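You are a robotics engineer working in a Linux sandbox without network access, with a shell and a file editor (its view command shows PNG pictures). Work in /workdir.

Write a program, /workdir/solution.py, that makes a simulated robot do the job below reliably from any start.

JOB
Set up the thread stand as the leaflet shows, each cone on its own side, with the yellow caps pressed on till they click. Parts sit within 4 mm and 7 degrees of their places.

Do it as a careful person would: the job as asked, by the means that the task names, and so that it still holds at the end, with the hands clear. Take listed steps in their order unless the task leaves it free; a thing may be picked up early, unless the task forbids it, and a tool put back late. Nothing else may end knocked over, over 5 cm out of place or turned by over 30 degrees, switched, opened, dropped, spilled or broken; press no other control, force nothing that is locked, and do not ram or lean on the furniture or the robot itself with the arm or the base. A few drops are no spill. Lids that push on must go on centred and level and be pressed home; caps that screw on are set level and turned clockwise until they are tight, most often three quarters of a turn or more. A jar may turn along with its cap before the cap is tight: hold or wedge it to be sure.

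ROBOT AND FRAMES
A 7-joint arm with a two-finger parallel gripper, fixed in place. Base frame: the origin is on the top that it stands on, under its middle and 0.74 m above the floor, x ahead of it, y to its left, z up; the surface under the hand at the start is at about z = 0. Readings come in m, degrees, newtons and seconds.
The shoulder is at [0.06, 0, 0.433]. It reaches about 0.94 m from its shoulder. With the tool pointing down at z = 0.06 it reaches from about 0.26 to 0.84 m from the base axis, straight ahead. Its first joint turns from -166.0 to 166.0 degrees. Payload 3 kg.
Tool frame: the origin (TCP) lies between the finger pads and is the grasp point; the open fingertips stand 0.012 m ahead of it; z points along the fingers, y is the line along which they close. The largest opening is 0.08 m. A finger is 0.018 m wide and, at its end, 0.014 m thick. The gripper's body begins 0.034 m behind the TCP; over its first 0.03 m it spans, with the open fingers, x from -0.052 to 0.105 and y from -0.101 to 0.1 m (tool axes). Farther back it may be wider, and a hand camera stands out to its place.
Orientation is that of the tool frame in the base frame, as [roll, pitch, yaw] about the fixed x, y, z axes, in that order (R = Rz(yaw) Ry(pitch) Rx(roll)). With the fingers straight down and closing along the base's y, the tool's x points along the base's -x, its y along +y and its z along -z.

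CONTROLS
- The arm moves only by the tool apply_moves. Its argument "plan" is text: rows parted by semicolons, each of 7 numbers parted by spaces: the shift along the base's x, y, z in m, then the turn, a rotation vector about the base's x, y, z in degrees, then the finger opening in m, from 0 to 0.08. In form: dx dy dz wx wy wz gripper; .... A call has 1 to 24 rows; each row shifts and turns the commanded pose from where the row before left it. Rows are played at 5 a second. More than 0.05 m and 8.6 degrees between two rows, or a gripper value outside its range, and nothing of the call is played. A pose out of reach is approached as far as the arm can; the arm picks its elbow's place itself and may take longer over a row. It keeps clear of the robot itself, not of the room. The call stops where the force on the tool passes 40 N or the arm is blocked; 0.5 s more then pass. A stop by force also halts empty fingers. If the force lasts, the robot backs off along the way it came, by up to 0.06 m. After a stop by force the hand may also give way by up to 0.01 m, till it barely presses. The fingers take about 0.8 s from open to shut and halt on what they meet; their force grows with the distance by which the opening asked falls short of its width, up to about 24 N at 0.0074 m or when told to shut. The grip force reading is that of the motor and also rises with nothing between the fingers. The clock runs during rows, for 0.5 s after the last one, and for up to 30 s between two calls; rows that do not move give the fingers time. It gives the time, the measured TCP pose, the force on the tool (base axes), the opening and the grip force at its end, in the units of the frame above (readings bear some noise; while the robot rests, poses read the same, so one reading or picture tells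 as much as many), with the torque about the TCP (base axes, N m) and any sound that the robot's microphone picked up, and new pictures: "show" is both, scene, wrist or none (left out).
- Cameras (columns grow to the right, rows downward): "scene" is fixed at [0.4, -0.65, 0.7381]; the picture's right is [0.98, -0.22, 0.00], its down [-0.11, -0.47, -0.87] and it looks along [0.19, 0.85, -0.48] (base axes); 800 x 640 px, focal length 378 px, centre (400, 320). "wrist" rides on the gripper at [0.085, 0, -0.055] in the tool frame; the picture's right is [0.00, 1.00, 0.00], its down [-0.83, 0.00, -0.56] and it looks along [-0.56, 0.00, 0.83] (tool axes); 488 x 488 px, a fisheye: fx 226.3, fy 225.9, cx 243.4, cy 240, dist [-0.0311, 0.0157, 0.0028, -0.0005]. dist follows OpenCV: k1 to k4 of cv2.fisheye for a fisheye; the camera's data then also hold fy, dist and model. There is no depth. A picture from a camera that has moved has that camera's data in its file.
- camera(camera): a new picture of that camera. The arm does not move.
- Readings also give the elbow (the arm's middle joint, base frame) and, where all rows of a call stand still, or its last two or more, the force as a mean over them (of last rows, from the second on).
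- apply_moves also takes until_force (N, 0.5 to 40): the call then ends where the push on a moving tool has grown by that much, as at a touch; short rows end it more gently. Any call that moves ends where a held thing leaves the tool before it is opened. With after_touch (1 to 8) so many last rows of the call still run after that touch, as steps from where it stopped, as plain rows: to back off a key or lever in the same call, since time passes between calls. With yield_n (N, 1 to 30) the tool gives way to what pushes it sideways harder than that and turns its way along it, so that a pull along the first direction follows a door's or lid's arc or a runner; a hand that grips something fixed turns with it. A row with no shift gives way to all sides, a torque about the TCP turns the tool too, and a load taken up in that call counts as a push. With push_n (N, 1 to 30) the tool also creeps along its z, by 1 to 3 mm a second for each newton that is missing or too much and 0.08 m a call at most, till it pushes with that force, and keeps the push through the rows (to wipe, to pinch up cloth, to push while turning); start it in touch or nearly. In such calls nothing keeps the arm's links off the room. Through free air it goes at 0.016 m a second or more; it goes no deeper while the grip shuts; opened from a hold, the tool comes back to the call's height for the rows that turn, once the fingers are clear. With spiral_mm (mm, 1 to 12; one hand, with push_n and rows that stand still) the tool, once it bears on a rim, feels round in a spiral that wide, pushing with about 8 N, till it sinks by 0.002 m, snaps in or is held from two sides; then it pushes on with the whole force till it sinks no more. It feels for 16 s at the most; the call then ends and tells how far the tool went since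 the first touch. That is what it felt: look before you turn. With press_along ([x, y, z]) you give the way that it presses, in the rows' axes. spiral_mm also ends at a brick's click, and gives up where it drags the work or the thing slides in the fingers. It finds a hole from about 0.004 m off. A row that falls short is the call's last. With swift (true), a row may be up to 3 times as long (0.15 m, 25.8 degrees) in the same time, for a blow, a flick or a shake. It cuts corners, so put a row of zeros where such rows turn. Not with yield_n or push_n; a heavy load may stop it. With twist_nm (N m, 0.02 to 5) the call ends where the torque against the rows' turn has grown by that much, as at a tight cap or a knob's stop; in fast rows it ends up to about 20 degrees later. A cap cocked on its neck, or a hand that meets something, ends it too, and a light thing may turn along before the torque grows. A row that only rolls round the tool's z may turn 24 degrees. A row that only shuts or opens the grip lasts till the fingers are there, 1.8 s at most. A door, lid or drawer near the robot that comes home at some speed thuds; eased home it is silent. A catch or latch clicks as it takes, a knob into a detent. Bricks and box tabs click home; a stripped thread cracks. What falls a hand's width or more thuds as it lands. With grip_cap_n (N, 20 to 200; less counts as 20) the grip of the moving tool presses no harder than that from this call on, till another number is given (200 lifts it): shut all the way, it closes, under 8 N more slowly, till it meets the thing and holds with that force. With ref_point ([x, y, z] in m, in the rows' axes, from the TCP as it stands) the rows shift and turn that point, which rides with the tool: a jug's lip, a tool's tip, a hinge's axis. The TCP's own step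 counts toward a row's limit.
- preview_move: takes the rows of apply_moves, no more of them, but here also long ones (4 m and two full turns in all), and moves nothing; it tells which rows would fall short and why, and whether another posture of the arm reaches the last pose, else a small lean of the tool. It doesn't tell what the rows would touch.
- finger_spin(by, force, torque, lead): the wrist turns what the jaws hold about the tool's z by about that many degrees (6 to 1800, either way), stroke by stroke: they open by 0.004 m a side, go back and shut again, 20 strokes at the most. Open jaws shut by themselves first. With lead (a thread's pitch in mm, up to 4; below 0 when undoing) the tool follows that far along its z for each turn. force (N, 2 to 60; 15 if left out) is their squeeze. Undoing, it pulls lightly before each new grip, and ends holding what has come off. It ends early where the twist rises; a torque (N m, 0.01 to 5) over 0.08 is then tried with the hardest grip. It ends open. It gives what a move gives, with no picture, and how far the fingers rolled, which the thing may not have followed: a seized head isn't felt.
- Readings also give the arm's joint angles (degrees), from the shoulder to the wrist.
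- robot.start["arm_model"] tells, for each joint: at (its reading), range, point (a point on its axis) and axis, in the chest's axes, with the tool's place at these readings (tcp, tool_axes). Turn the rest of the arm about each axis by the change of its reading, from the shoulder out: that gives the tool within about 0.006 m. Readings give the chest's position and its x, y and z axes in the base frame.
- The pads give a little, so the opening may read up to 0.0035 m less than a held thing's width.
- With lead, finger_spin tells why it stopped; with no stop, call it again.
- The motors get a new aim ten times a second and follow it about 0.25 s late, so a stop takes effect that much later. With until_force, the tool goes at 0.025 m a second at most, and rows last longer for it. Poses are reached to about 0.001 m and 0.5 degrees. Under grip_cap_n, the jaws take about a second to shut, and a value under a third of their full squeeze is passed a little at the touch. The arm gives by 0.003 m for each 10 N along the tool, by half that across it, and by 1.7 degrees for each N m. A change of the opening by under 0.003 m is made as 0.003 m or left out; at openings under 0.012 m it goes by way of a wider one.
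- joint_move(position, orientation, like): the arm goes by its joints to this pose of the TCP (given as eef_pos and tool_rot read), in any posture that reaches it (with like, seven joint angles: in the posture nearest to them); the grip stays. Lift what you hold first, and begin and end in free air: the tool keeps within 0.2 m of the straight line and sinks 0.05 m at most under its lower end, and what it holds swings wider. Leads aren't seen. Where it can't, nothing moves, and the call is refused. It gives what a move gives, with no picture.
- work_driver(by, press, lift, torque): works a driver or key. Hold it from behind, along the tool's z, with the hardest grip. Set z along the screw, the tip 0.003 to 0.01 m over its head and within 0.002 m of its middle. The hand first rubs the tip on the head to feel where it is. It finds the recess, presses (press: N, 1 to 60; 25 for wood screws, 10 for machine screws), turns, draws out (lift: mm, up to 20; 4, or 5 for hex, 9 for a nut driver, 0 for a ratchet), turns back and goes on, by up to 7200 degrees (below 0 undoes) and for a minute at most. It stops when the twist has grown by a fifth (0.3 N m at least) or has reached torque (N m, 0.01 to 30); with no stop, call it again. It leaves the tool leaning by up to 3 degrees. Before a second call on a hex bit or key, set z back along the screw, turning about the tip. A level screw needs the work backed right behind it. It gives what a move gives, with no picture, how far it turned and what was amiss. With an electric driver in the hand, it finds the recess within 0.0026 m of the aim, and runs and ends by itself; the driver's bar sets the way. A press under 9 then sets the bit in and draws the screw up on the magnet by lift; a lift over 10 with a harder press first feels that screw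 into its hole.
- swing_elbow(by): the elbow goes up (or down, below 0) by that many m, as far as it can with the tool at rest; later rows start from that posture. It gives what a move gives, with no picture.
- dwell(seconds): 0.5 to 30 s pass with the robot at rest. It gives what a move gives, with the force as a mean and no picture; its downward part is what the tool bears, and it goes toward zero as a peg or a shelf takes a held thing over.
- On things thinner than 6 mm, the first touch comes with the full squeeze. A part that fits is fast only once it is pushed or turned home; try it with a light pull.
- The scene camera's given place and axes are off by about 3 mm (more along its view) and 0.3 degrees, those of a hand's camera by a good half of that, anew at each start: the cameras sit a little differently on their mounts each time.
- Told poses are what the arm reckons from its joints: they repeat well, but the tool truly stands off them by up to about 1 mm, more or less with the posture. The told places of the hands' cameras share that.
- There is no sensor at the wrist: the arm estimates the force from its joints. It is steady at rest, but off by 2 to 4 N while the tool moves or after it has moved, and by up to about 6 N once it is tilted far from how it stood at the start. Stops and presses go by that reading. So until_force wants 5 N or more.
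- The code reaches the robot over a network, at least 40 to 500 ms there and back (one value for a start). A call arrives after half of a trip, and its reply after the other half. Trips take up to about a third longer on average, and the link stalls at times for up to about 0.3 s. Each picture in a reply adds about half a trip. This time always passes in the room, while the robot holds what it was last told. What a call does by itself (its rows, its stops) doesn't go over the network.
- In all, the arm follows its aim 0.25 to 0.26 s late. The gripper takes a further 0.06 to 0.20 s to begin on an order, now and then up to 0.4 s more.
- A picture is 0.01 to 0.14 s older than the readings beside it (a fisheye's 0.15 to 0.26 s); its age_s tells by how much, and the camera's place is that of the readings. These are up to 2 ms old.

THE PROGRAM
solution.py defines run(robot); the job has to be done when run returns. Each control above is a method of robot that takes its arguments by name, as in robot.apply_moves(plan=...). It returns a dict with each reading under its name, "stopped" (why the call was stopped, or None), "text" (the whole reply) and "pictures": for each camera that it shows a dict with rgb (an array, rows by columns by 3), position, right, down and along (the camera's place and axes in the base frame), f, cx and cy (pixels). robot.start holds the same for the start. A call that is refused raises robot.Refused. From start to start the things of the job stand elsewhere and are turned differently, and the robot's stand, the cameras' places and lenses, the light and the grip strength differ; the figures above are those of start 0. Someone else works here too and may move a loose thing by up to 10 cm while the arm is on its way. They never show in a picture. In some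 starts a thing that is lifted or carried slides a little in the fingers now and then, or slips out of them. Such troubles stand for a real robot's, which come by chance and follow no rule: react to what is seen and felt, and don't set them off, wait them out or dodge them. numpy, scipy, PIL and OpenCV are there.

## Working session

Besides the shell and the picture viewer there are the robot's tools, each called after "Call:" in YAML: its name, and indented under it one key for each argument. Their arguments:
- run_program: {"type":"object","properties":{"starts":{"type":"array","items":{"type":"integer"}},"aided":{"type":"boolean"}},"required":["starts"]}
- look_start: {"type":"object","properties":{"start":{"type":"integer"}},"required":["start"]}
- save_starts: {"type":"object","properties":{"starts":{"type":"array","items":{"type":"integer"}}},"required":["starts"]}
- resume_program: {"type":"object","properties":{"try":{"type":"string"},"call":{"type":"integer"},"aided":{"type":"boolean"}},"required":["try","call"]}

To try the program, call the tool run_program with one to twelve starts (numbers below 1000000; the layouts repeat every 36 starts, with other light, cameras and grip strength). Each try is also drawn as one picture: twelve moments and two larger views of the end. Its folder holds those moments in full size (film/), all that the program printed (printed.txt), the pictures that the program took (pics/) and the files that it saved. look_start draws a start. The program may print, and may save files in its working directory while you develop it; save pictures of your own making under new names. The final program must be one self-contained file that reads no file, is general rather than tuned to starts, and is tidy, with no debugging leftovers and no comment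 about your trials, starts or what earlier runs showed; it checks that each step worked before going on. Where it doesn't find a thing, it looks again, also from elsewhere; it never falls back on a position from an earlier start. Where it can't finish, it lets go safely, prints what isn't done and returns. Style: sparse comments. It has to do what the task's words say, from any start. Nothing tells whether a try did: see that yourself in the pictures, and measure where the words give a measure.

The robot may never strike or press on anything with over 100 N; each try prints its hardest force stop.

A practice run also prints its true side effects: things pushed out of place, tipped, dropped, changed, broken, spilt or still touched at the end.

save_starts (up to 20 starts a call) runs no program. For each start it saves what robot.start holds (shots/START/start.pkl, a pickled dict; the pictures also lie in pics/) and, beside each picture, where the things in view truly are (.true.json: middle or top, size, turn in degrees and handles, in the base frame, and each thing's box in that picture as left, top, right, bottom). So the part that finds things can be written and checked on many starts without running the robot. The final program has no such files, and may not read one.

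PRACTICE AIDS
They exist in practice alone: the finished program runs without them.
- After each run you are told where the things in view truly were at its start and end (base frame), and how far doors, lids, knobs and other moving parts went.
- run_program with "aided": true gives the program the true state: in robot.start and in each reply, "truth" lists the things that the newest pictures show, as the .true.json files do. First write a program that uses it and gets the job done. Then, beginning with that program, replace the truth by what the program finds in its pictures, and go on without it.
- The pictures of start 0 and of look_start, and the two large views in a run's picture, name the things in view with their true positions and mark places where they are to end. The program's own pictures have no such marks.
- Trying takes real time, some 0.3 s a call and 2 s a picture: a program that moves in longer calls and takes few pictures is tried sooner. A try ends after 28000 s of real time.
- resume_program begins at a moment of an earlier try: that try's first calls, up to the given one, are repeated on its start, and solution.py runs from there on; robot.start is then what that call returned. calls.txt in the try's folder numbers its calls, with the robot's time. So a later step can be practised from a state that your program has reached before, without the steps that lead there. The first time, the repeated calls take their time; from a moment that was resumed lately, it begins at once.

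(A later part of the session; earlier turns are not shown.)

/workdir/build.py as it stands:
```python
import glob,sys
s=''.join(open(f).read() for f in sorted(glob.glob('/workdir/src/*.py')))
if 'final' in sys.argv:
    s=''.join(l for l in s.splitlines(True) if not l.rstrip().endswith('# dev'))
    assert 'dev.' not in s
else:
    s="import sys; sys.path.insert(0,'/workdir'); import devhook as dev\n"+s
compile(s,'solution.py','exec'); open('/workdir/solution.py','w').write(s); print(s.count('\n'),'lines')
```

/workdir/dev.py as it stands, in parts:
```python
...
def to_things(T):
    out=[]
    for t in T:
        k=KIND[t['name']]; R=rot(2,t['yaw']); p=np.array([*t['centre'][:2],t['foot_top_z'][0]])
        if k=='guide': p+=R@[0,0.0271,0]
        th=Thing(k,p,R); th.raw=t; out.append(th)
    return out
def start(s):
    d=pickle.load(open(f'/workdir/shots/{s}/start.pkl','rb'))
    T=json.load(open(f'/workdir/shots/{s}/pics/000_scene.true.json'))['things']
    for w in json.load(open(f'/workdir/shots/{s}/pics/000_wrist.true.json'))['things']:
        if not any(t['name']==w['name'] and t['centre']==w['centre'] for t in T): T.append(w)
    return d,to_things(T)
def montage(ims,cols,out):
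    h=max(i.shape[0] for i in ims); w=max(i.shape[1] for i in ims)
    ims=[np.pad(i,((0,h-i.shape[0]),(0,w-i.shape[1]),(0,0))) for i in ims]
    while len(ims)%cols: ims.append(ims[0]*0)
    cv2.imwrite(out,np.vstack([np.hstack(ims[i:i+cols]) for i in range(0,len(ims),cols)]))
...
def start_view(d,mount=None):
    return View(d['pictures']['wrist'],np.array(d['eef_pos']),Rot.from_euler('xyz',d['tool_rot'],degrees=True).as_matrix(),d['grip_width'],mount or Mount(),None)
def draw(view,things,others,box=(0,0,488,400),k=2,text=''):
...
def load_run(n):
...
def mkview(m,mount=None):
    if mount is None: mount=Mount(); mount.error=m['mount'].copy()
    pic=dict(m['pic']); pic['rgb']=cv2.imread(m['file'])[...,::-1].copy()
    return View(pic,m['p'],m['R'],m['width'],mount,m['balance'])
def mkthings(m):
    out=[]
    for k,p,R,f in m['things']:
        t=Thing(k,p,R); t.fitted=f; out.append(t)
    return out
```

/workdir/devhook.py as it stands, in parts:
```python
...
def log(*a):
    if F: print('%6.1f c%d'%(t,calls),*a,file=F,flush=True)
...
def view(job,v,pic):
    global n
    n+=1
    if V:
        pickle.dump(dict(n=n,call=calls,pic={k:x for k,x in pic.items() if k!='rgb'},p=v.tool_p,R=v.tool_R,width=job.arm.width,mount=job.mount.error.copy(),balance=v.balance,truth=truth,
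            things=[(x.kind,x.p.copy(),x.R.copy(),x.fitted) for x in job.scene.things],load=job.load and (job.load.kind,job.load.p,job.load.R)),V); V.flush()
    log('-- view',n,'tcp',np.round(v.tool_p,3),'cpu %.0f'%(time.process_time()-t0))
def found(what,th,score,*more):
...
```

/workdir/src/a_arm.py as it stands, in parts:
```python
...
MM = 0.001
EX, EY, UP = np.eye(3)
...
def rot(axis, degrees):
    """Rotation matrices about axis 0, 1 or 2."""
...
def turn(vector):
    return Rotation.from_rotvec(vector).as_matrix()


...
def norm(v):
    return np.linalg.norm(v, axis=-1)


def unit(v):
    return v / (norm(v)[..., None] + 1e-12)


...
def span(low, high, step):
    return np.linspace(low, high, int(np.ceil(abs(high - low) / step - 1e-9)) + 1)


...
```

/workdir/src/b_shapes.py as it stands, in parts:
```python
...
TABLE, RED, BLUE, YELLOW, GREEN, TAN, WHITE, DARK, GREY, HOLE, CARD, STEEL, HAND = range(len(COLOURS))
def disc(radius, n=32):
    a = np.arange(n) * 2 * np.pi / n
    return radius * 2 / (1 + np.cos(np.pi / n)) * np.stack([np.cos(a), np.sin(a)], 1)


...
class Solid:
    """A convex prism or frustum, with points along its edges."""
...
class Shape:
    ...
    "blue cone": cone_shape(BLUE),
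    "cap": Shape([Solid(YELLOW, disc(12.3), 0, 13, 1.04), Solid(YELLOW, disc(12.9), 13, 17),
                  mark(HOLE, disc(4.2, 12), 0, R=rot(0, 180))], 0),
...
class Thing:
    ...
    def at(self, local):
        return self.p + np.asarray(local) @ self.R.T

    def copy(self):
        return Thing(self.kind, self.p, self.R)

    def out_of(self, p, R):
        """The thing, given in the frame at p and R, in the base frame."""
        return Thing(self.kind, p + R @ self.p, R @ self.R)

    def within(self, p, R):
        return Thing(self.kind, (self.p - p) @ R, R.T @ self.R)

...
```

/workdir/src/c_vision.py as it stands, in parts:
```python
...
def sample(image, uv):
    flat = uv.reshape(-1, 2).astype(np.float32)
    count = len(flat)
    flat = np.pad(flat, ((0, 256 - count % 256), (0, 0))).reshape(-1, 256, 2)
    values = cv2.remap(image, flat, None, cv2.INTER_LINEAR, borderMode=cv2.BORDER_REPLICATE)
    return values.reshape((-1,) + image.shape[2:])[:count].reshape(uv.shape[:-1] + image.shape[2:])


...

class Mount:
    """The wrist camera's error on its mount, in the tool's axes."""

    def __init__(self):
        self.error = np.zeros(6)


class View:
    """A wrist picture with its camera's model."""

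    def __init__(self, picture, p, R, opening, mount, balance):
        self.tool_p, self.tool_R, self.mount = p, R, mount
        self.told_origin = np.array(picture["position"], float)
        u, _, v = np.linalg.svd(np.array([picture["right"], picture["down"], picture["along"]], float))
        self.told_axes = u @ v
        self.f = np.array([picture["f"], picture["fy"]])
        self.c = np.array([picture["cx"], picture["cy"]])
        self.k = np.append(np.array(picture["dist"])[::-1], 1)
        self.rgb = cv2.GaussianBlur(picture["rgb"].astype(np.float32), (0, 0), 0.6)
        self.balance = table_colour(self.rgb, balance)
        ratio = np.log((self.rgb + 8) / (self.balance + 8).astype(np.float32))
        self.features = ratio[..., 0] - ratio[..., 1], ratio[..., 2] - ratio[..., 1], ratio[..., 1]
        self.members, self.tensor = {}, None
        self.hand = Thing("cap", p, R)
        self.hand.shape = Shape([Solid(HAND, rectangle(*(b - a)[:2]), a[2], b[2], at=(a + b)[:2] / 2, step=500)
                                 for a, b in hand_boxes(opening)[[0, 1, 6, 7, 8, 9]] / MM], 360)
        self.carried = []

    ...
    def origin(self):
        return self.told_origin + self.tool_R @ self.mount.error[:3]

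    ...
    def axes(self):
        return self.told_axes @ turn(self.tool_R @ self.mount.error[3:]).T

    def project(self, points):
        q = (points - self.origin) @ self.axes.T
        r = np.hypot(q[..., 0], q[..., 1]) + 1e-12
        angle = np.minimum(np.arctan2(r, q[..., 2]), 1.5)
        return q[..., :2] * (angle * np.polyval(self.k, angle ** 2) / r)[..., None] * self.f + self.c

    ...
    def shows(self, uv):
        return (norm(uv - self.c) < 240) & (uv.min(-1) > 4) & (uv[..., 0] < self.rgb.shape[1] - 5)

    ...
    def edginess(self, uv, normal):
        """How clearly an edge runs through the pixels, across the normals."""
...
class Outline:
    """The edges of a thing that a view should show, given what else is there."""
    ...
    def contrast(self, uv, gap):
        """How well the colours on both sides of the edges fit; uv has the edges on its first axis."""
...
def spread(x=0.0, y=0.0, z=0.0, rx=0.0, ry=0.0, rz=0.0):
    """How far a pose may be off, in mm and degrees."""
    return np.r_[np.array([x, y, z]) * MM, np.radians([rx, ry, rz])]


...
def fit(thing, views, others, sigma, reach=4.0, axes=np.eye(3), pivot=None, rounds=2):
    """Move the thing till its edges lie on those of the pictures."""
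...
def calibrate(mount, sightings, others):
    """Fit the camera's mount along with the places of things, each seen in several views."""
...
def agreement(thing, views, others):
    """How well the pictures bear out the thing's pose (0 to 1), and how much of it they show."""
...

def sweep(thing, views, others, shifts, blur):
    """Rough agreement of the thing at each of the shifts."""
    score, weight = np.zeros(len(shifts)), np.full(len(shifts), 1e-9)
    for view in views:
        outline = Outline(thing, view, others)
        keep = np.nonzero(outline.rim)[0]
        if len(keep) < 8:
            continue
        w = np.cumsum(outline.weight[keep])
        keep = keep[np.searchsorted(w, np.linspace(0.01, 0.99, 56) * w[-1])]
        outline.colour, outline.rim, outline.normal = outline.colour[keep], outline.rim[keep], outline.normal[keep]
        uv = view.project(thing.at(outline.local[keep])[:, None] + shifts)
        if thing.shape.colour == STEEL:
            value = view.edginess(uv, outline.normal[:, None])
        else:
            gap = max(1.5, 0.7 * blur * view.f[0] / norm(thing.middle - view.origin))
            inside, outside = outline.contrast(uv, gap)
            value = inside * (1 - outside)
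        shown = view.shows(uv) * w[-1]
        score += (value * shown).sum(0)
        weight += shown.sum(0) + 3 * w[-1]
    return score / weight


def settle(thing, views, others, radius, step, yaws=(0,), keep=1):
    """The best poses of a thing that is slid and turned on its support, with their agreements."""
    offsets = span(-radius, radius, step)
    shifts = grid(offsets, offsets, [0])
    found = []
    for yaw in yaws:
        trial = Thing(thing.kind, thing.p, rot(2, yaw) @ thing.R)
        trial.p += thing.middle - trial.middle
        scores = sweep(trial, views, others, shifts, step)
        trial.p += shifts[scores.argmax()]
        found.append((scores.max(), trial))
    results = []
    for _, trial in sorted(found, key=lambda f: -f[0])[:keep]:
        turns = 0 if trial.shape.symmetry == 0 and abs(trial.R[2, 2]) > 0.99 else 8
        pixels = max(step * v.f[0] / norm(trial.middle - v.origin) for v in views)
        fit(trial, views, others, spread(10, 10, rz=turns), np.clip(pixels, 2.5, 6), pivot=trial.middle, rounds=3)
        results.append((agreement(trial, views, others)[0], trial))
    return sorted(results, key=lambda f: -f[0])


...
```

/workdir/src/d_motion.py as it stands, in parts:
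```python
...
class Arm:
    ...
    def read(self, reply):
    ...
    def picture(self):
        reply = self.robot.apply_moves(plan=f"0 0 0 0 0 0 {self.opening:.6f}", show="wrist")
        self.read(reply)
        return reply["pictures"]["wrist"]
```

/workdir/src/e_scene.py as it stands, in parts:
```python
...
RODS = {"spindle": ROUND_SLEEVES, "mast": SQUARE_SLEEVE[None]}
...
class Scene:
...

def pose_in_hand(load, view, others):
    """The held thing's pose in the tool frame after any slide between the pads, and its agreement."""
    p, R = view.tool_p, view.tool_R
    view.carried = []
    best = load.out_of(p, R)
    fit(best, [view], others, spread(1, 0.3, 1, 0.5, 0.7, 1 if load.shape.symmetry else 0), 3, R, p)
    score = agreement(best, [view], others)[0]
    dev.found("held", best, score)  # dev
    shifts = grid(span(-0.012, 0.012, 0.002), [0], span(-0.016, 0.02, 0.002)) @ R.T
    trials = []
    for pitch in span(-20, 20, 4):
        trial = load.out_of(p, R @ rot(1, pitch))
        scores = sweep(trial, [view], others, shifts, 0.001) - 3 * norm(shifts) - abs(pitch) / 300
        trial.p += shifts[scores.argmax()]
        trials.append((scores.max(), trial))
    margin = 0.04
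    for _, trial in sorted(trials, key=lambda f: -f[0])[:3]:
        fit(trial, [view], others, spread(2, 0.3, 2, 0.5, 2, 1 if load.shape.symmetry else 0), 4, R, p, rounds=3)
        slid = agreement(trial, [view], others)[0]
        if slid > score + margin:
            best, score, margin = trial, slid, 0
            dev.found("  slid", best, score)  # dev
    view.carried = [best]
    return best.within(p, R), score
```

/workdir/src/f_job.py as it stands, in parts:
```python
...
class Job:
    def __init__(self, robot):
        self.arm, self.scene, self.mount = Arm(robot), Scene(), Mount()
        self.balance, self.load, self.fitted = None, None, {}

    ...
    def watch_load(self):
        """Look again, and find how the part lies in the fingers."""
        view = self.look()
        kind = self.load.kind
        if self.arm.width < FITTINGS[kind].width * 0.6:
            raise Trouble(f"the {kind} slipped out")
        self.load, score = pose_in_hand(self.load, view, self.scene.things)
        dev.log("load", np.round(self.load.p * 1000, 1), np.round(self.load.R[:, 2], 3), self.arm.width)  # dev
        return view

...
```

View /workdir/tmp/a.png

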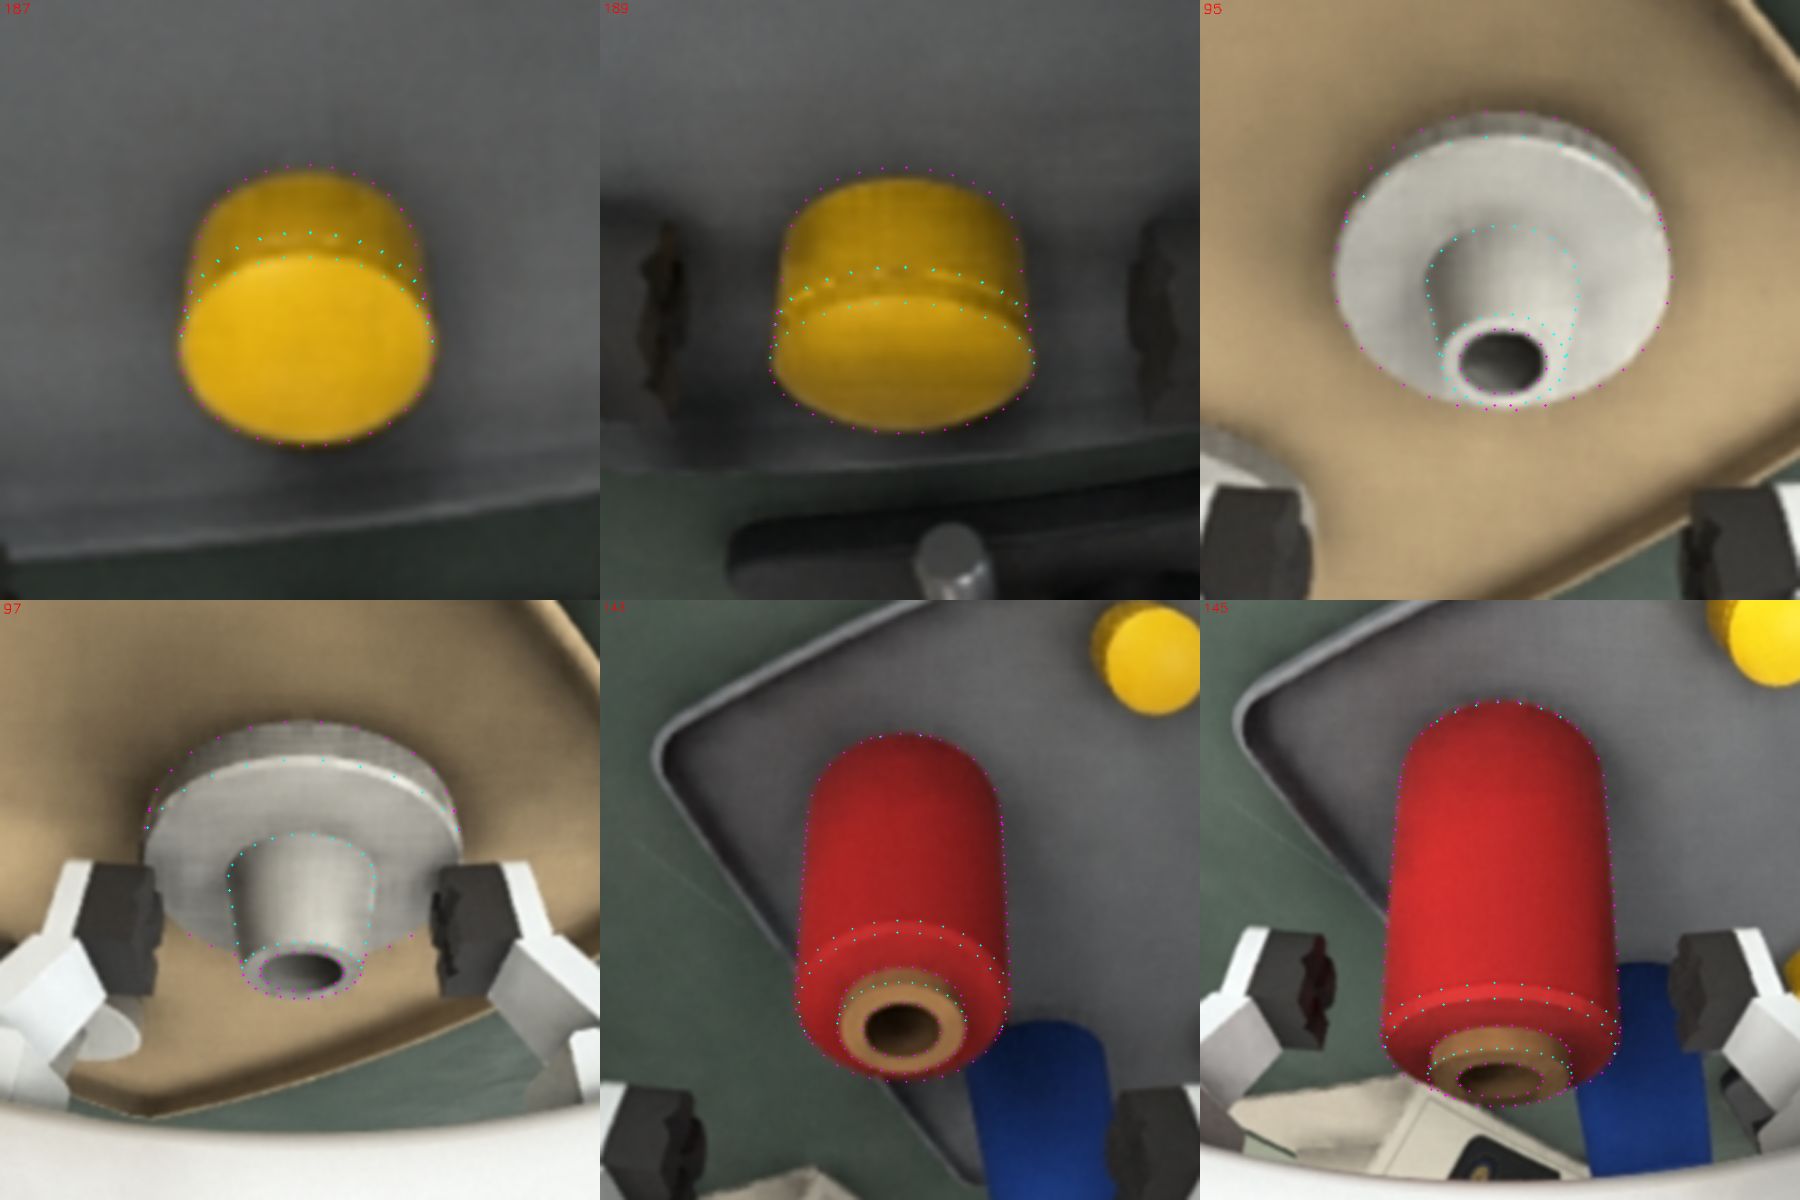

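```bash
cd /workdir; python3 - <<'E'
s=open('src/b_shapes.py').read()
s=s.replace('''Shape([Solid(YELLOW, disc(12.3), 0, 13, 1.04), Solid(YELLOW, disc(12.9), 13, 17),''','''Shape([Solid(YELLOW, disc(12), 1, 13.5, 1.06), Solid(YELLOW, disc(12.8), 13.5, 17),
                  Solid(YELLOW, disc(10), 0, 1, 1.2),''')
open('src/b_shapes.py','w').write(s)
s=open('src/c_vision.py').read()
a=s.index('def sweep'); b=s.index('def settle')
s=s[:a]+'''def sweep(thing, views, others, shifts, blur, along=None):
    """Rough agreement of the thing at each of the shifts; if along is given, by the edges across it."""
    score, weight = np.zeros(len(shifts)), np.full(len(shifts), 1e-9)
    for view in views:
        outline = Outline(thing, view, others)
        w = outline.weight * (outline.rim | (thing.shape.colour == STEEL))
        if along is not None:
            points = thing.at(outline.local)
            w = w * (unit(view.project(points + MM * along) - view.project(points)) * outline.normal).sum(1) ** 2
        if np.count_nonzero(w) < 8:
            continue
        w = np.cumsum(w)
        keep = np.searchsorted(w, np.linspace(0.01, 0.99, 56) * w[-1])
        outline.colour, outline.rim, outline.normal = outline.colour[keep], outline.rim[keep], outline.normal[keep]
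        uv = view.project(thing.at(outline.local[keep])[:, None] + shifts)
        if thing.shape.colour == STEEL:
            value = view.edginess(uv, outline.normal[:, None])
        else:
            gap = max(1.5, 0.7 * blur * view.f[0] / norm(thing.middle - view.origin))
            inside, outside = outline.contrast(uv, gap)
            value = inside * (1 - outside)
        shown = view.shows(uv) * w[-1]
        score += (value * shown).sum(0)
        weight += shown.sum(0) + 3 * w[-1]
    return score / weight


'''+s[b:]
open('src/c_vision.py','w').write(s)
s=open('src/e_scene.py').read()
a=s.index('def pose_in_hand')
s=s[:a]+'''def pose_in_hand(load, view, others, swing):
    """The held part's pose in the tool frame and its agreement; it may have slid along its axis between
    the pads, and swung by up to that many degrees."""
    p, R = view.tool_p, view.tool_R
    view.carried = []

    def fitted(pose):
        axes = np.column_stack([np.cross(R[:, 1], pose.R[:, 2]), R[:, 1], pose.R[:, 2]])
        sigma = spread(0.15, 0.7, 1.5, 0.3, 1.5 if swing else 0.25, 0.7 if load.shape.symmetry else 0)
        fit(pose, [view], others, sigma, 3, axes, p)
        return agreement(pose, [view], others)[0], pose

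    score, best = fitted(load.out_of(p, R))
    dev.found("held", best, score)  # dev
    slides, trials = np.arange(-0.02, 0.0121, 0.0005), []
    for pitch in span(-swing, swing, 3):
        trial = load.out_of(p, R @ rot(1, pitch))
        axis = trial.R[:, 2]
        scores = sweep(trial, [view], others, slides[:, None] * axis, 0.001, axis) - 3 * abs(slides) - abs(pitch) / 200
        trial.p += slides[scores.argmax()] * axis
        trials.append((scores.max(), trial))
    other, slid = max((fitted(t) for _, t in sorted(trials, key=lambda f: -f[0])[:3]), key=lambda f: f[0])
    if other > score + 0.02 or not swing:
        if norm(slid.p - best.p) > 0.001:  # dev
            dev.found("  slid", slid, other)  # dev
        score, best = other, slid
    view.carried = [best]
    return best.within(p, R), score
'''
open('src/e_scene.py','w').write(s)
s=open('src/f_job.py').read()
s=s.replace("pose_in_hand(self.load, view, self.scene.things)","pose_in_hand(self.load, view, self.scene.things, 0 if kind in RODS else 24)")
open('src/f_job.py','w').write(s)
E
cat > tmp/t10.py <<'E'
exec(open('dev.py').read())
import sys
M=load_run(int(sys.argv[1])); load=None; dev.F=sys.stdout
for n,m in M.items():
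    if not m['load']: load=None; continue
    if load is None: load=Thing(*m['load'])
    v=mkview(m); dev.truth=m['truth']; dev.calls=m['call']; t0=time.time()
    load,sc=pose_in_hand(load,v,mkthings(m),0 if load.kind in RODS else 24)
    print('        ',np.round(load.p*1000,1),np.round(load.R[:,2],3),m['width'],round(time.time()-t0,2))
E
python3 tmp/t10.py 10 | paste - - | cut -c1-150 | head -50; python3 build.py
```

```text
   0.0 c32    held spindle 0.59 err  -0.0  -1.0  -0.5 lean 1.6/0	   0.0 c32      slid spindle 0.65 err   0.1  -0.9   6.2 lean 1.7/0
         [ 0.4 -0.9 92.9] [-0.012  0.001 -1.   ] 0.0119 0.04	   0.0 c35    held spindle 0.42 err   0.4  -1.4   6.7 lean 0.3/2
   0.0 c35      slid spindle 0.42 err   0.5  -1.4  18.9 lean 0.3/2	         [ 0.2 -0.9 80.5] [-0.011  0.002 -1.   ] 0.0119 0.04
   0.0 c37    held spindle 0.40 err  -0.6  -1.4  18.9 lean 0.2/2	   0.0 c37      slid spindle 0.50 err  -0.9  -1.4  -0.3 lean 0.4/2
         [ 1.  -1.  99.8] [-0.017  0.003 -1.   ] 0.0119 0.04	   0.0 c55    held spindle 0.60 err   1.4  -0.8  -0.1 lean 0.4/0
         [-26.3  -0.9  96. ] [ 0.261  0.    -0.965] 0.0119 0.04	   0.0 c59    held spindle 0.25 err  -1.1   0.3   1.2 lean 0.5/1
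         [-26.1   0.   94.4] [ 0.264 -0.001 -0.965] 0.0119 0.04	   0.0 c61    held spindle 0.23 err  -0.9   0.6   1.0 lean 1.3/1
         [-26.7  -0.1  94.6] [ 0.269  0.001 -0.963] 0.0119 0.04	   0.0 c66    held spindle 0.26 err  -0.6  -0.2   0.6 lean 5.7/5
         [-27.1  -0.1  95. ] [ 0.271 -0.    -0.963] 0.0119 0.04	   0.0 c68    held spindle 0.29 err  -0.5  -0.4   1.0 lean 3.6/4
         [-27.1  -0.2  94.2] [ 0.273  0.002 -0.962] 0.0119 0.04	   0.0 c73    held spindle 0.25 err  -0.1  -0.3   0.8 lean 3.3/4
   0.0 c73      slid spindle 0.17 err   0.2  -0.4   6.6 lean 3.2/4	         [-25.6  -0.4  88.9] [ 0.274  0.003 -0.962] 0.0119 0.05
   0.0 c75    held spindle 0.18 err   0.6   0.2   7.3 lean 3.4/4	   0.0 c75      slid spindle 0.30 err   0.2   0.3   1.0 lean 3.3/4
         [-27.   -0.1  94.4] [ 0.272  0.002 -0.962] 0.0119 0.04	   0.0 c80    held spindle 0.25 err   0.0  -0.4   1.5 lean 3.0/4
   0.0 c80      slid spindle 0.19 err  -0.3   0.4 -16.0 lean 2.7/4	         [-31.8   0.7 111. ] [ 0.273  0.003 -0.962] 0.0119 0.04
   0.0 c82    held spindle 0.19 err   0.4   0.9 -15.4 lean 2.8/4	         [-3.170e+01 -1.000e-01  1.102e+02] [ 0.273  0.013 -0.962] 0.0119 0.04
   0.0 c100    held holder 0.64 err   1.3   0.2  -0.3 lean 1.3/0	         [-0.1 -0.9 23.7] [-0.024 -0.002 -1.   ] 0.0235 0.12
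   0.0 c104    held holder 0.74 err   0.7   0.2  -0.1 lean 0.9/0	         [-0.3 -0.6 23. ] [-0.017 -0.003 -1.   ] 0.0235 0.12
   0.0 c106    held holder 0.70 err   0.8  -0.7   0.3 lean 0.1/1	         [-0.4 -0.8 23.2] [-0.012 -0.004 -1.   ] 0.0235 0.13
   0.0 c125    held holder 0.68 err   0.0  -0.7   0.4 lean 0.1/0	         [ 0.  -0.7 23.3] [ 0.002 -0.001 -1.   ] 0.0238 0.11
   0.0 c129    held holder 0.70 err   0.4  -0.5   0.4 lean 0.5/0	         [-0.  -0.5 23.1] [ 0.005 -0.002 -1.   ] 0.0238 0.14
   0.0 c131    held holder 0.68 err  -0.0   0.1   0.7 lean 0.1/0	         [ 0.1 -0.3 23.4] [-0.001 -0.002 -1.   ] 0.0238 0.13
   0.0 c148    held red cone 0.74 err   0.8   0.1   0.2 lean 0.4/0	         [ 0.3  0.4 65.8] [-0.006  0.001 -1.   ] 0.0411 0.15
   0.0 c151    held red cone 0.77 err   0.4  -0.4  -0.1 lean 0.2/0	         [ 0.4 -0.2 65.7] [-0.008  0.001 -1.   ] 0.0411 0.14
   0.0 c153    held red cone 0.77 err   0.2  -0.8   0.2 lean 0.4/0	         [ 0.6 -0.6 66.1] [-0.012  0.001 -1.   ] 0.0411 0.15
   0.0 c170    held blue cone 0.75 err   0.3  -0.1  -0.5 lean 0.6/0	         [ 0.3 -0.1 66. ] [-0.01   0.002 -1.   ] 0.0405 0.15
   0.0 c173    held blue cone 0.74 err   1.0  -0.4  -0.6 lean 0.1/1	         [ 0.4 -0.2 66.2] [-0.012  0.003 -1.   ] 0.0405 0.16
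   0.0 c175    held blue cone 0.72 err   0.8  -0.4   0.1 lean 0.2/1	         [ 0.5 -0.6 66. ] [-0.013  0.003 -1.   ] 0.0405 0.17
   0.0 c192    held cap 0.86 err  -0.5   0.0  -0.8 lean 0.9/0	   0.0 c192      slid cap 0.89 err  -0.8   0.2  -0.4 lean 3.3/0
         [ 1.   0.2 13.2] [-0.06  -0.    -0.998] 0.0252 0.11	   0.0 c195    held cap 0.83 err  -1.2  -0.3   0.0 lean 0.4/0
         [ 1.   0.1 13.1] [-0.063 -0.001 -0.998] 0.0252 0.11	   0.0 c197    held cap 0.80 err  -1.3  -0.4  -0.4 lean 0.7/0
         [ 1.   0.  13.1] [-0.065 -0.001 -0.998] 0.0252 0.12	   0.0 c202    held cap 0.85 err  -1.2   0.5  -0.3 lean 2.3/1
         [ 0.8 -0.  13.1] [-0.048 -0.    -0.999] 0.0252 0.11	   0.0 c204    held cap 0.79 err  -0.7   0.3  -0.5 lean 0.9/1
         [ 0.9 -0.1 13.3] [-0.058 -0.    -0.998] 0.0252 0.12	   0.0 c209    held cap 0.85 err  -1.1   0.3  -0.3 lean 1.5/1
         [ 0.7  0.1 13.5] [-0.043 -0.    -0.999] 0.0252 0.1	   0.0 c211    held cap 0.79 err  -1.5   0.3  -0.4 lean 1.2/1
         [ 0.9 -0.2 12.9] [-0.06  -0.    -0.998] 0.0252 0.12	   0.0 c216    held cap 0.81 err  -2.0  -0.2   0.5 lean 6.1/1
         [ 1.2 -0.3 16. ] [-0.07  -0.001 -0.998] 0.0248 0.1	   0.0 c218    held cap 0.78 err  -0.8   0.0   0.2 lean 1.0/1
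         [ 0.3  0.  16.2] [-0.013 -0.001 -1.   ] 0.0248 0.12	   0.0 c223    held cap 0.83 err  -0.6  -0.5  -0.3 lean 2.4/2
   0.0 c223      slid cap 0.88 err  -1.0  -0.5   0.2 lean 1.3/2	         [ 0.9 -0.3 16. ] [-0.052 -0.002 -0.999] 0.0248 0.1
   0.0 c225    held cap 0.78 err  -1.1   0.0  -0.7 lean 1.5/2	   0.0 c225      slid cap 0.82 err  -1.5   0.1  -0.2 lean 2.0/2
         [ 1.1 -0.4 16. ] [-0.064 -0.003 -0.998] 0.0248 0.11	
1378 lines
```

```bash
cd /workdir; cat > tmp/t11.py <<'E'
exec(open('dev.py').read())
import sys
slides=np.arange(-0.02,0.0121,0.0005)
def prof(t,v,mode):
    o=Outline(t,v,[]); P=t.at(o.local); ax=t.R[:,2]
    c=(unit(v.project(P+MM*ax)-v.project(P))*o.normal).sum(1)**2
    k=c>.5; w=(o.weight*c)[k]
    uv=v.project(P[k][:,None]+slides[:,None]*ax); n=o.normal[k][:,None]
    L=np.log(v.rgb.mean(2)+20)
    g=abs(sample(L,uv+n*.8)-sample(L,uv-n*.8))
    if mode==1: g=g/(g+.15)
    if mode==2:
        tt=n[...,::-1]*[1,-1]; h=abs(sample(L,uv+tt*.8)-sample(L,uv-tt*.8)); g=np.maximum(g-h,0); g=g/(g+.15)
    return (g*w[:,None]).sum(0)/w.sum()
for r in map(int,sys.argv[1:]):
  M=load_run(r); load=None
  for n,m in M.items():
    if not m['load']: load=None; continue
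    if load is None: load=Thing(*m['load'])
    if load.kind not in RODS: continue
    v=mkview(m); t=load.out_of(m['p'],m['R']); out=[]
    for mode in (0,1,2):
        p=prof(t,v,mode); i=p.argmax(); far=abs(slides-slides[i])>.003
        out.append('%5.1f %.2f/%.2f'%(slides[i]*1000,p[i],p[far].max()))
    print(r,m['call'],load.kind,' | '.join(out))
E
python3 tmp/t11.py 9 10
```

```text
9 62 spindle  -5.5 0.15/0.14 | -12.0 0.36/0.36 |   3.0 0.18/0.16
9 66 spindle -12.0 0.14/0.13 | -12.0 0.36/0.34 |   0.0 0.18/0.17
9 68 spindle  -5.0 0.18/0.13 |  -5.0 0.38/0.36 |   7.5 0.22/0.21
10 32 spindle   0.0 0.16/0.14 |   0.0 0.41/0.39 |   7.5 0.21/0.21
10 35 spindle -11.5 0.14/0.13 | -11.5 0.37/0.35 |   7.5 0.21/0.19
10 37 spindle   6.5 0.19/0.18 |   6.5 0.46/0.38 |   6.5 0.30/0.21
10 55 spindle   0.5 0.18/0.11 |   0.5 0.43/0.32 |   0.5 0.31/0.15
10 59 spindle  -2.0 0.23/0.22 |  -2.0 0.46/0.45 | -17.0 0.25/0.25
10 61 spindle -17.5 0.27/0.22 | -17.0 0.50/0.47 |   9.0 0.35/0.31
10 66 spindle   1.5 0.18/0.18 |   1.5 0.43/0.39 |   1.0 0.27/0.24
10 68 spindle -17.0 0.20/0.16 | -16.5 0.41/0.40 |   9.0 0.25/0.21
10 73 spindle   8.5 0.19/0.19 |   8.5 0.45/0.43 |   8.5 0.34/0.22
10 75 spindle -17.0 0.19/0.15 | -16.5 0.42/0.41 |   9.0 0.24/0.20
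10 80 spindle -16.5 0.21/0.17 | -16.0 0.46/0.41 |   9.0 0.28/0.25
10 82 spindle -16.5 0.20/0.14 | -16.0 0.43/0.40 |   9.0 0.26/0.23
```

```bash
cd /workdir; cat > tmp/t11.py <<'E'
exec(open('dev.py').read())
import sys
ims=[]
for r in map(int,sys.argv[1:]):
  M=load_run(r); load=None
  for n,m in M.items():
    if not m['load']: load=None; continue
    if load is None: load=Thing(*m['load'])
    if load.kind!='spindle': continue
    v=mkview(m); t=load.out_of(m['p'],m['R']); fit(t,[v],[],spread(0,1),3,m['R'])
    ax=t.R[:,2]; y=m['R'][:,1]; x=np.cross(y,ax); x*=np.sign(x@(v.origin-t.p))
    a=np.radians(np.linspace(-70,70,29)); z=np.arange(85,130,.25)*MM
    P=t.p+z[:,None,None]*ax+.004*(np.cos(a)[:,None]*x+np.sin(a)[:,None]*y)
    im=sample(v.rgb,v.project(P)); L=np.log(im.mean(2)+20)
    d=L[:-4]-L[4:]; s=np.percentile(d,35,axis=1); i=s.argmax(); far=abs(np.arange(len(s))-i)>8
    print(r,m['call'],z[i+2]*1000,round(s[i],2),round(s[far].max(),2),z[2:-2][far][s[far].argmax()]*1000)
    ims.append(cv2.resize((255*(im/255)**.6)[...,::-1].astype(np.uint8),None,fx=3,fy=3))
montage(ims,len(ims),'tmp/a.png')
E
python3 tmp/t11.py 9 10
```

```text
9 62 111.75 0.25 0.05 125.25
9 66 112.0 0.26 0.08 124.25
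9 68 111.75 0.29 0.09 124.25
10 32 112.25 0.25 0.06 125.75
10 35 112.25 0.22 0.1 125.5
10 37 112.0 0.23 0.13 125.5
10 55 112.25 0.29 0.13 126.25
10 59 113.75 0.42 0.06 127.25
10 61 113.5 0.37 0.02 127.0
10 66 113.25 0.33 0.14 127.0
10 68 114.0 0.38 0.08 127.75
10 73 113.5 0.35 0.04 127.75
10 75 114.0 0.35 0.03 127.0
10 80 114.25 0.38 0.01 89.0
10 82 114.25 0.39 0.01 87.50000000000001
```

View /workdir/tmp/a.png

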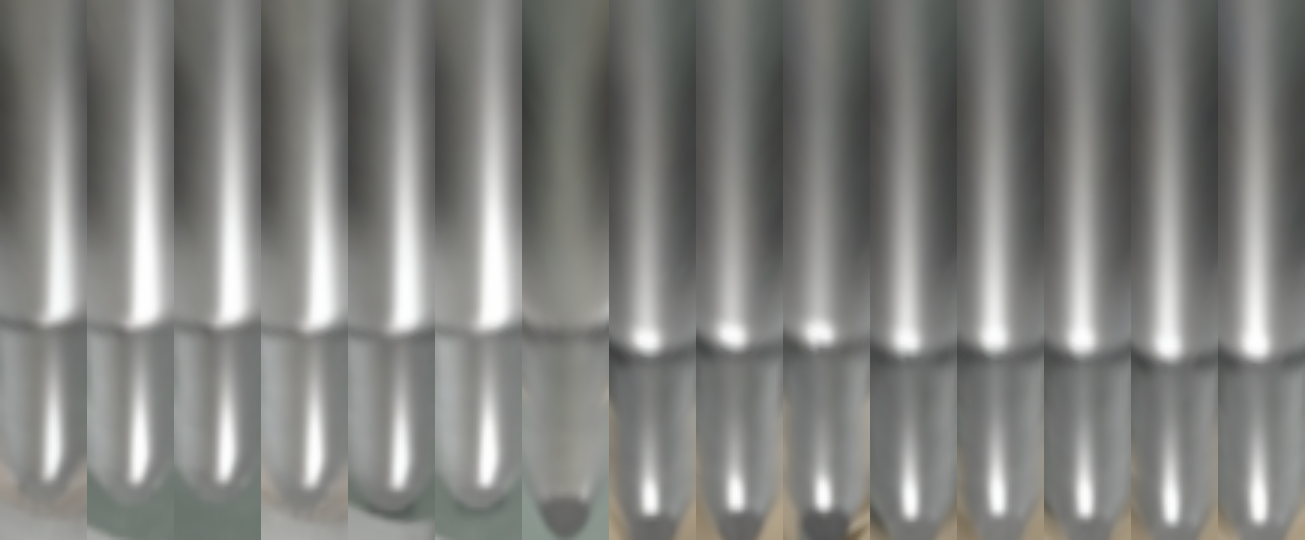

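```bash
cd /workdir; cat > tmp/t12.py <<'E'
exec(open('dev.py').read())
M=load_run(10)
for n,m in list(M.items())[10:32]:
    p=m['pic']; A=np.array([p['right'],p['down'],p['along']])@m['R']
    print(m['call'],os.path.basename(m['file']),np.round((np.array(p['position'])-m['p'])@m['R']*1000,2),np.round(A[2],4),np.round(A[0],4),p.get('age_s'),m['load'] and np.round(m['load'][1]*1000,1))
E
python3 tmp/t12.py
```

```text
25 032_wrist.png [ 83.95  -0.72 -54.67] [-5.610e-01 -1.000e-04  8.278e-01] [-4.e-04  1.e+00 -1.e-04] 0.187 None
27 034_wrist.png [ 84.04  -0.89 -54.07] [-0.561  -0.0012  0.8277] [-7.e-04  1.e+00  9.e-04] 0.192 None
29 037_wrist.png [ 84.38  -0.63 -54.63] [-0.5615 -0.0011  0.8274] [-7.e-04  1.e+00  8.e-04] 0.198 None
32 040_wrist.png [ 84.26  -0.82 -54.44] [-0.5616 -0.0011  0.8274] [-9.e-04  1.e+00  7.e-04] 0.205 [ 0.2 -0.  99.7]
35 044_wrist.png [ 84.15  -0.78 -54.64] [-5.610e-01 -7.000e-04  8.278e-01] [-6.e-04  1.e+00  4.e-04] 0.2 [ -4.9  -1.  102.8]
37 046_wrist.png [ 84.24  -0.73 -54.44] [-0.561  -0.001   0.8278] [-8.e-04  1.e+00  6.e-04] 0.2 [ -4.2  -1.  101.4]
44 055_wrist.png [ 84.05  -0.81 -54.28] [-5.612e-01 -3.000e-04  8.277e-01] [-4.e-04  1.e+00  2.e-04] 0.191 None
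48 060_wrist.png [ 85.06  -1.01 -54.7 ] [-5.611e-01 -3.000e-04  8.278e-01] [-8.e-04  1.e+00 -1.e-04] 0.207 None
50 062_wrist.png [ 85.23  -0.98 -54.3 ] [-0.5616  0.0009  0.8274] [-0.0011  1.     -0.0019] 0.192 None
52 065_wrist.png [ 85.04  -1.19 -54.36] [-5.617e-01  3.000e-04  8.274e-01] [-0.0016  1.     -0.0015] 0.195 None
55 069_wrist.png [ 85.25  -1.1  -54.4 ] [-0.5613  0.0012  0.8276] [ 4.0e-04  1.0e+00 -1.2e-03] 0.189 [-26.1  -0.   96.3]
59 074_wrist.png [ 83.6    0.23 -54.95] [-0.5617 -0.0022  0.8273] [-0.0019  1.0001  0.0014] 0.206 [-26.8  -1.   96.3]
61 076_wrist.png [ 8.378e+01  1.000e-02 -5.470e+01] [-0.562  -0.0016  0.8271] [-2.0e-04  1.0e+00  1.9e-03] 0.202 [-25.5  -0.6  96.1]
66 082_wrist.png [ 83.93  -0.09 -54.46] [-0.5621 -0.0022  0.8271] [-4.0e-04  1.0e+00  2.4e-03] 0.178 [-21.5  -0.7  99.8]
68 085_wrist.png [ 83.88   0.09 -55.07] [-0.5621 -0.0015  0.8271] [-5.0e-04  1.0e+00  1.4e-03] 0.187 [-35.1  -0.4  92.6]
73 090_wrist.png [ 8.382e+01 -1.000e-02 -5.468e+01] [-0.5626 -0.0011  0.8267] [-5.0e-04  1.0e+00  1.1e-03] 0.192 [-33.7  -0.1  92.4]
75 093_wrist.png [ 83.77   0.25 -54.91] [-0.5617 -0.0014  0.8273] [-1.600e-03  9.999e-01  8.000e-04] 0.198 [-33.8   0.1  92.4]
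80 098_wrist.png [ 83.85   0.39 -55.04] [-0.5627 -0.0016  0.8267] [-6.0e-04  1.0e+00  1.5e-03] 0.197 [-32.7   0.4  92.5]
82 101_wrist.png [ 8.373e+01  3.000e-02 -5.497e+01] [-0.5621 -0.0016  0.8271] [-1.8e-03  1.0e+00  7.0e-04] 0.179 [-31.8   0.4  92.4]
89 109_wrist.png [ 8.404e+01  8.000e-02 -5.507e+01] [-0.5631 -0.0023  0.8264] [-0.0016  1.      0.0016] 0.181 None
93 113_wrist.png [ 84.34  -0.92 -54.45] [-5.618e-01 -1.000e-04  8.273e-01] [-5.e-04  1.e+00 -2.e-04] 0.196 None
95 116_wrist.png [ 84.41  -0.99 -54.55] [-5.616e-01 -1.000e-04  8.274e-01] [-6.e-04  1.e+00 -3.e-04] 0.203 None
```

```bash
cd /workdir; cat > tmp/t13.py <<'E'
exec(open('dev.py').read())
import sys
M=load_run(10)
off=np.array([(np.array(m['pic']['position'])-m['p'])@m['R'] for m in M.values()]); Rs=np.array([m['R'] for m in M.values()])
# model: off = c + R^T w
A=np.concatenate([np.hstack([np.eye(3),R.T]) for R in Rs]); x=np.linalg.lstsq(A,off.ravel(),rcond=1e-3)[0]; print('c,w',x*1000,'rms',(A@x-off.ravel()).std()*1000,off.std(0)*1000)
m0=M[1]; c=off.mean(0); ax=np.mean([np.array([m['pic'][k] for k in('right','down','along')])@m['R'] for m in M.values()],0)
for mode in (0,1):
    mount=Mount(); V={}
    for n,m in M.items():
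        if mode: m['pic']['position']=m['p']+m['R']@c; m['pic']['right'],m['pic']['down'],m['pic']['along']=ax@m['R'].T
        V[n]=mkview(m,mount)
    sc=Scene(); sc.things=mkthings(M[11]); vs=[V[n] for n in range(1,11)]
    S=[(t,[v for v in vs if sc.shows(t,v)]) for t in sc.things if t.kind not in ("leaflet", "spindle", "mast", "guide")]
    calibrate(mount,S,sc.things); print(mode,np.round(mount.error*np.r_[[1000]*3,[57.3]*3],2))
    E=[]
    for n,m in M.items():
        T=mkthings(m); v=V[n]
        if m['load']: v.carried=[Thing(*m['load']).out_of(m['p'],m['R'])]
        for f in to_things(m['truth']):
            if f.kind=='foot' and T and norm(f.p-v.origin)<.35:
                g=f.copy(); O=[t for t in T if t.kind!='foot']; fit(g,[v],O,spread(4,4,rz=2)); a,sh=agreement(g,[v],O)
                if sh>.5: E.append((g.p-f.p)[:2]*1000)
    E=np.array(E); print(len(E),E.mean(0),E.std(0))
E
python3 tmp/t13.py
```

```text
c,w [ 8.50993106e+01  2.19900453e-02 -5.49906036e+01  1.14450459e+00
 -1.54346393e-01 -5.01276220e-01] rms 0.14434832852044407 [0.44551006 0.5547631  0.20338799]
0 [-0.79  0.22  1.77  0.07 -0.22  0.04]
34 [ 0.60758076 -1.07443088] [0.45787705 0.51441923]
1 [ 0.02  0.74  2.    0.07 -0.26  0.09]
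36 [-0.3568236  -0.60313465] [0.46263793 0.49148175]
```

```bash
cd /workdir; python3 - <<'E'
s=open('src/c_vision.py').read()
a=s.index('class Mount'); b=s.index('        self.f = np.array')
s=s[:a]+'''class Mount:
    """The wrist camera's place and axes in the tool frame as told, and their error."""

    def __init__(self, picture, p, R):
        u, _, v = np.linalg.svd(np.array([picture["right"], picture["down"], picture["along"]], float))
        self.place, self.axes, self.error = (np.array(picture["position"]) - p) @ R, u @ v @ R, np.zeros(6)


class View:
    """A wrist picture with its camera's model."""

    def __init__(self, picture, p, R, opening, mount, balance):
        self.tool_p, self.tool_R, self.mount = p, R, mount
'''+s[b:]
s=s.replace("return self.told_origin + self.tool_R @ self.mount.error[:3]","return self.tool_p + self.tool_R @ (self.mount.place + self.mount.error[:3])")
s=s.replace("return self.told_axes @ turn(self.tool_R @ self.mount.error[3:]).T","return self.mount.axes @ (self.tool_R @ turn(self.mount.error[3:])).T")
open('src/c_vision.py','w').write(s)

s=open('src/e_scene.py').read()
a=s.index('def pose_in_hand')
s=s[:a]+'''def rod_slide(rod, view):
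    """How far up its axis a held rod is off, by the dark line at the foot of its tip."""
    across = view.tool_R[:, 1]
    facing = np.cross(across, rod.R[:, 2])
    facing *= np.sign(facing @ (view.origin - rod.p))
    angles = np.radians(span(-55, 55, 5))[:, None]
    ring = 0.004 * (np.sin(angles) * across + (np.cos(angles) if rod.kind == "spindle" else 1) * facing)
    slides = np.arange(-0.024, 0.014, 0.00025)
    line = rod.at((rod.shape.solids[0].corners[:, 2].max() + slides[:, None]) * UP)
    light = np.log(sample(view.rgb, view.project(line[:, None] + ring)).mean(-1) + 20)
    below, above = light[:-10] - light[4:-6], light[10:] - light[4:-6]
    dips = np.percentile(below + np.minimum(above, 0.3 * below), 35, axis=1) - abs(slides[4:-6])
    dev.log("   rod slide", round(slides[4 + dips.argmax()] * 1000, 1), round(dips.max(), 2))  # dev
    return slides[4 + dips.argmax()] if dips.max() > 0.1 else 0.0


def pose_in_hand(load, view, others):
    """The held part's pose in the tool frame, after any slide or swing between the pads, and its agreement."""
    p, R = view.tool_p, view.tool_R
    is_rod = load.kind in RODS
    view.carried = []

    def fitted(pose):
        axes = np.column_stack([np.cross(R[:, 1], pose.R[:, 2]), R[:, 1], pose.R[:, 2]])
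        along, swing = (0.3, 0.2) if is_rod else (1.5, 1.0)
        fit(pose, [view], others, spread(0.15, 0.7, along, 0.3, swing, 0.7 * bool(load.shape.symmetry)), 3, axes, p)
        return agreement(pose, [view], others)[0], pose

    held = load.out_of(p, R)
    if is_rod:
        held.p += rod_slide(held, view) * held.R[:, 2]
    score, best = fitted(held)
    dev.found("held", best, score)  # dev
    if not is_rod:
        slides, trials = np.arange(-0.02, 0.0121, 0.0005), []
        for pitch in span(-24, 24, 3):
            trial = load.out_of(p, R @ rot(1, pitch))
            axis = trial.R[:, 2]
            scores = sweep(trial, [view], others, slides[:, None] * axis, 0.001, axis) - 3 * abs(slides) - abs(pitch) / 200
            trial.p += slides[scores.argmax()] * axis
            trials.append((scores.max(), trial))
        other, slid = max((fitted(t) for _, t in sorted(trials, key=lambda f: -f[0])[:3]), key=lambda f: f[0])
        if other > score + 0.06:
            dev.found("  slid", slid, other)  # dev
            score, best = other, slid
    view.carried = [best]
    return best.within(p, R), score
'''
open('src/e_scene.py','w').write(s)
s=open('src/c_vision.py').read()
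s=s.replace("w = outline.weight * (outline.rim | (thing.shape.colour == STEEL))","w = outline.weight * outline.rim")
open('src/c_vision.py','w').write(s)
s=open('src/f_job.py').read()
s=s.replace("self.scene.things, 0 if kind in RODS else 24)","self.scene.things)")
s=s.replace('''        self.arm, self.scene, self.mount = Arm(robot), Scene(), Mount()
''','''        self.arm, self.scene = Arm(robot), Scene()
        self.mount = Mount(robot.start["pictures"]["wrist"], self.arm.p, self.arm.R)
''')
open('src/f_job.py','w').write(s)
s=open('devhook.py').read()
s=s.replace("mount=job.mount.error.copy(),","mount=job.mount.error.copy(),place=job.mount.place,axes=job.mount.axes,")
open('devhook.py','w').write(s)
s=open('dev.py').read()
s=s.replace("    if mount is None: mount=Mount(); mount.error=m['mount'].copy()\n","    if mount is None: mount=mkmount(m)\n")
s+='''def mkmount(m):
    mount=Mount(m['pic'],m['p'],m['R']); mount.error=m['mount'].copy()
    if 'place' in m: mount.place,mount.axes=m['place'],m['axes']
    return mount
'''
s=s.replace("d['grip_width'],mount or Mount(),None)","d['grip_width'],mount or Mount(d['pictures']['wrist'],np.array(d['eef_pos']),Rot.from_euler('xyz',d['tool_rot'],degrees=True).as_matrix()),None)")
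open('dev.py','w').write(s)
E
sed -i 's/,0 if load.kind in RODS else 24)/)/' tmp/t10.py; python3 tmp/t10.py 10 | grep -v '^         ' | cut -c1-150 | head -24; python3 build.py
cat > tmp/lg.sh <<'E'
#!/bin/bash
# lg.sh run [pattern-to-drop]
d=$(ls -d /workdir/runs/$(printf %03d $1)_*); grep -v -E "${2:-follow|discover|-- view|travel|calibrated| aim | load |rod slide}" $d/log.txt | sed 's/stopped: stopped in row/stop row/; s/: the force on the tool changed by as much.*/ (touch)/' | cut -c1-125
E
chmod +x tmp/lg.sh
```

```text
   0.0 c32    rod slide 0.0 0.41
   0.0 c32    held spindle 0.59 err  -0.0  -1.0  -0.5 lean 1.6/0
   0.0 c35    rod slide 0.3 0.29
   0.0 c35    held spindle 0.43 err   0.5  -1.3  -0.1 lean 0.3/2
   0.0 c37    rod slide -0.2 0.31
   0.0 c37    held spindle 0.47 err  -0.7  -1.3  -0.2 lean 0.2/2
   0.0 c55    rod slide -0.2 0.08
   0.0 c55    held spindle 0.60 err   1.4  -0.8  -0.2 lean 0.4/0
   0.0 c59    rod slide 1.8 0.3
   0.0 c59    held spindle 0.22 err  -1.2   0.1   1.9 lean 0.5/1
   0.0 c61    rod slide -0.5 0.65
   0.0 c61    held spindle 0.22 err  -0.9   0.6   0.9 lean 1.2/1
   0.0 c66    rod slide -0.2 0.47
   0.0 c66    held spindle 0.26 err  -0.6  -0.2   0.6 lean 5.6/5
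   0.0 c68    rod slide 0.8 0.49
   0.0 c68    held spindle 0.29 err  -0.6  -0.3   1.1 lean 3.7/4
   0.0 c73    rod slide -0.2 0.48
   0.0 c73    held spindle 0.24 err  -0.1  -0.2   0.8 lean 3.4/4
   0.0 c75    rod slide 0.5 0.55
   0.0 c75    held spindle 0.29 err   0.2   0.3   1.1 lean 3.4/4
   0.0 c80    rod slide 0.8 0.48
   0.0 c80    held spindle 0.25 err   0.0  -0.4   1.8 lean 3.0/4
   0.0 c82    rod slide 0.3 0.49
   0.0 c82    held spindle 0.26 err   0.4  -0.0   1.4 lean 3.0/4
1396 lines
```

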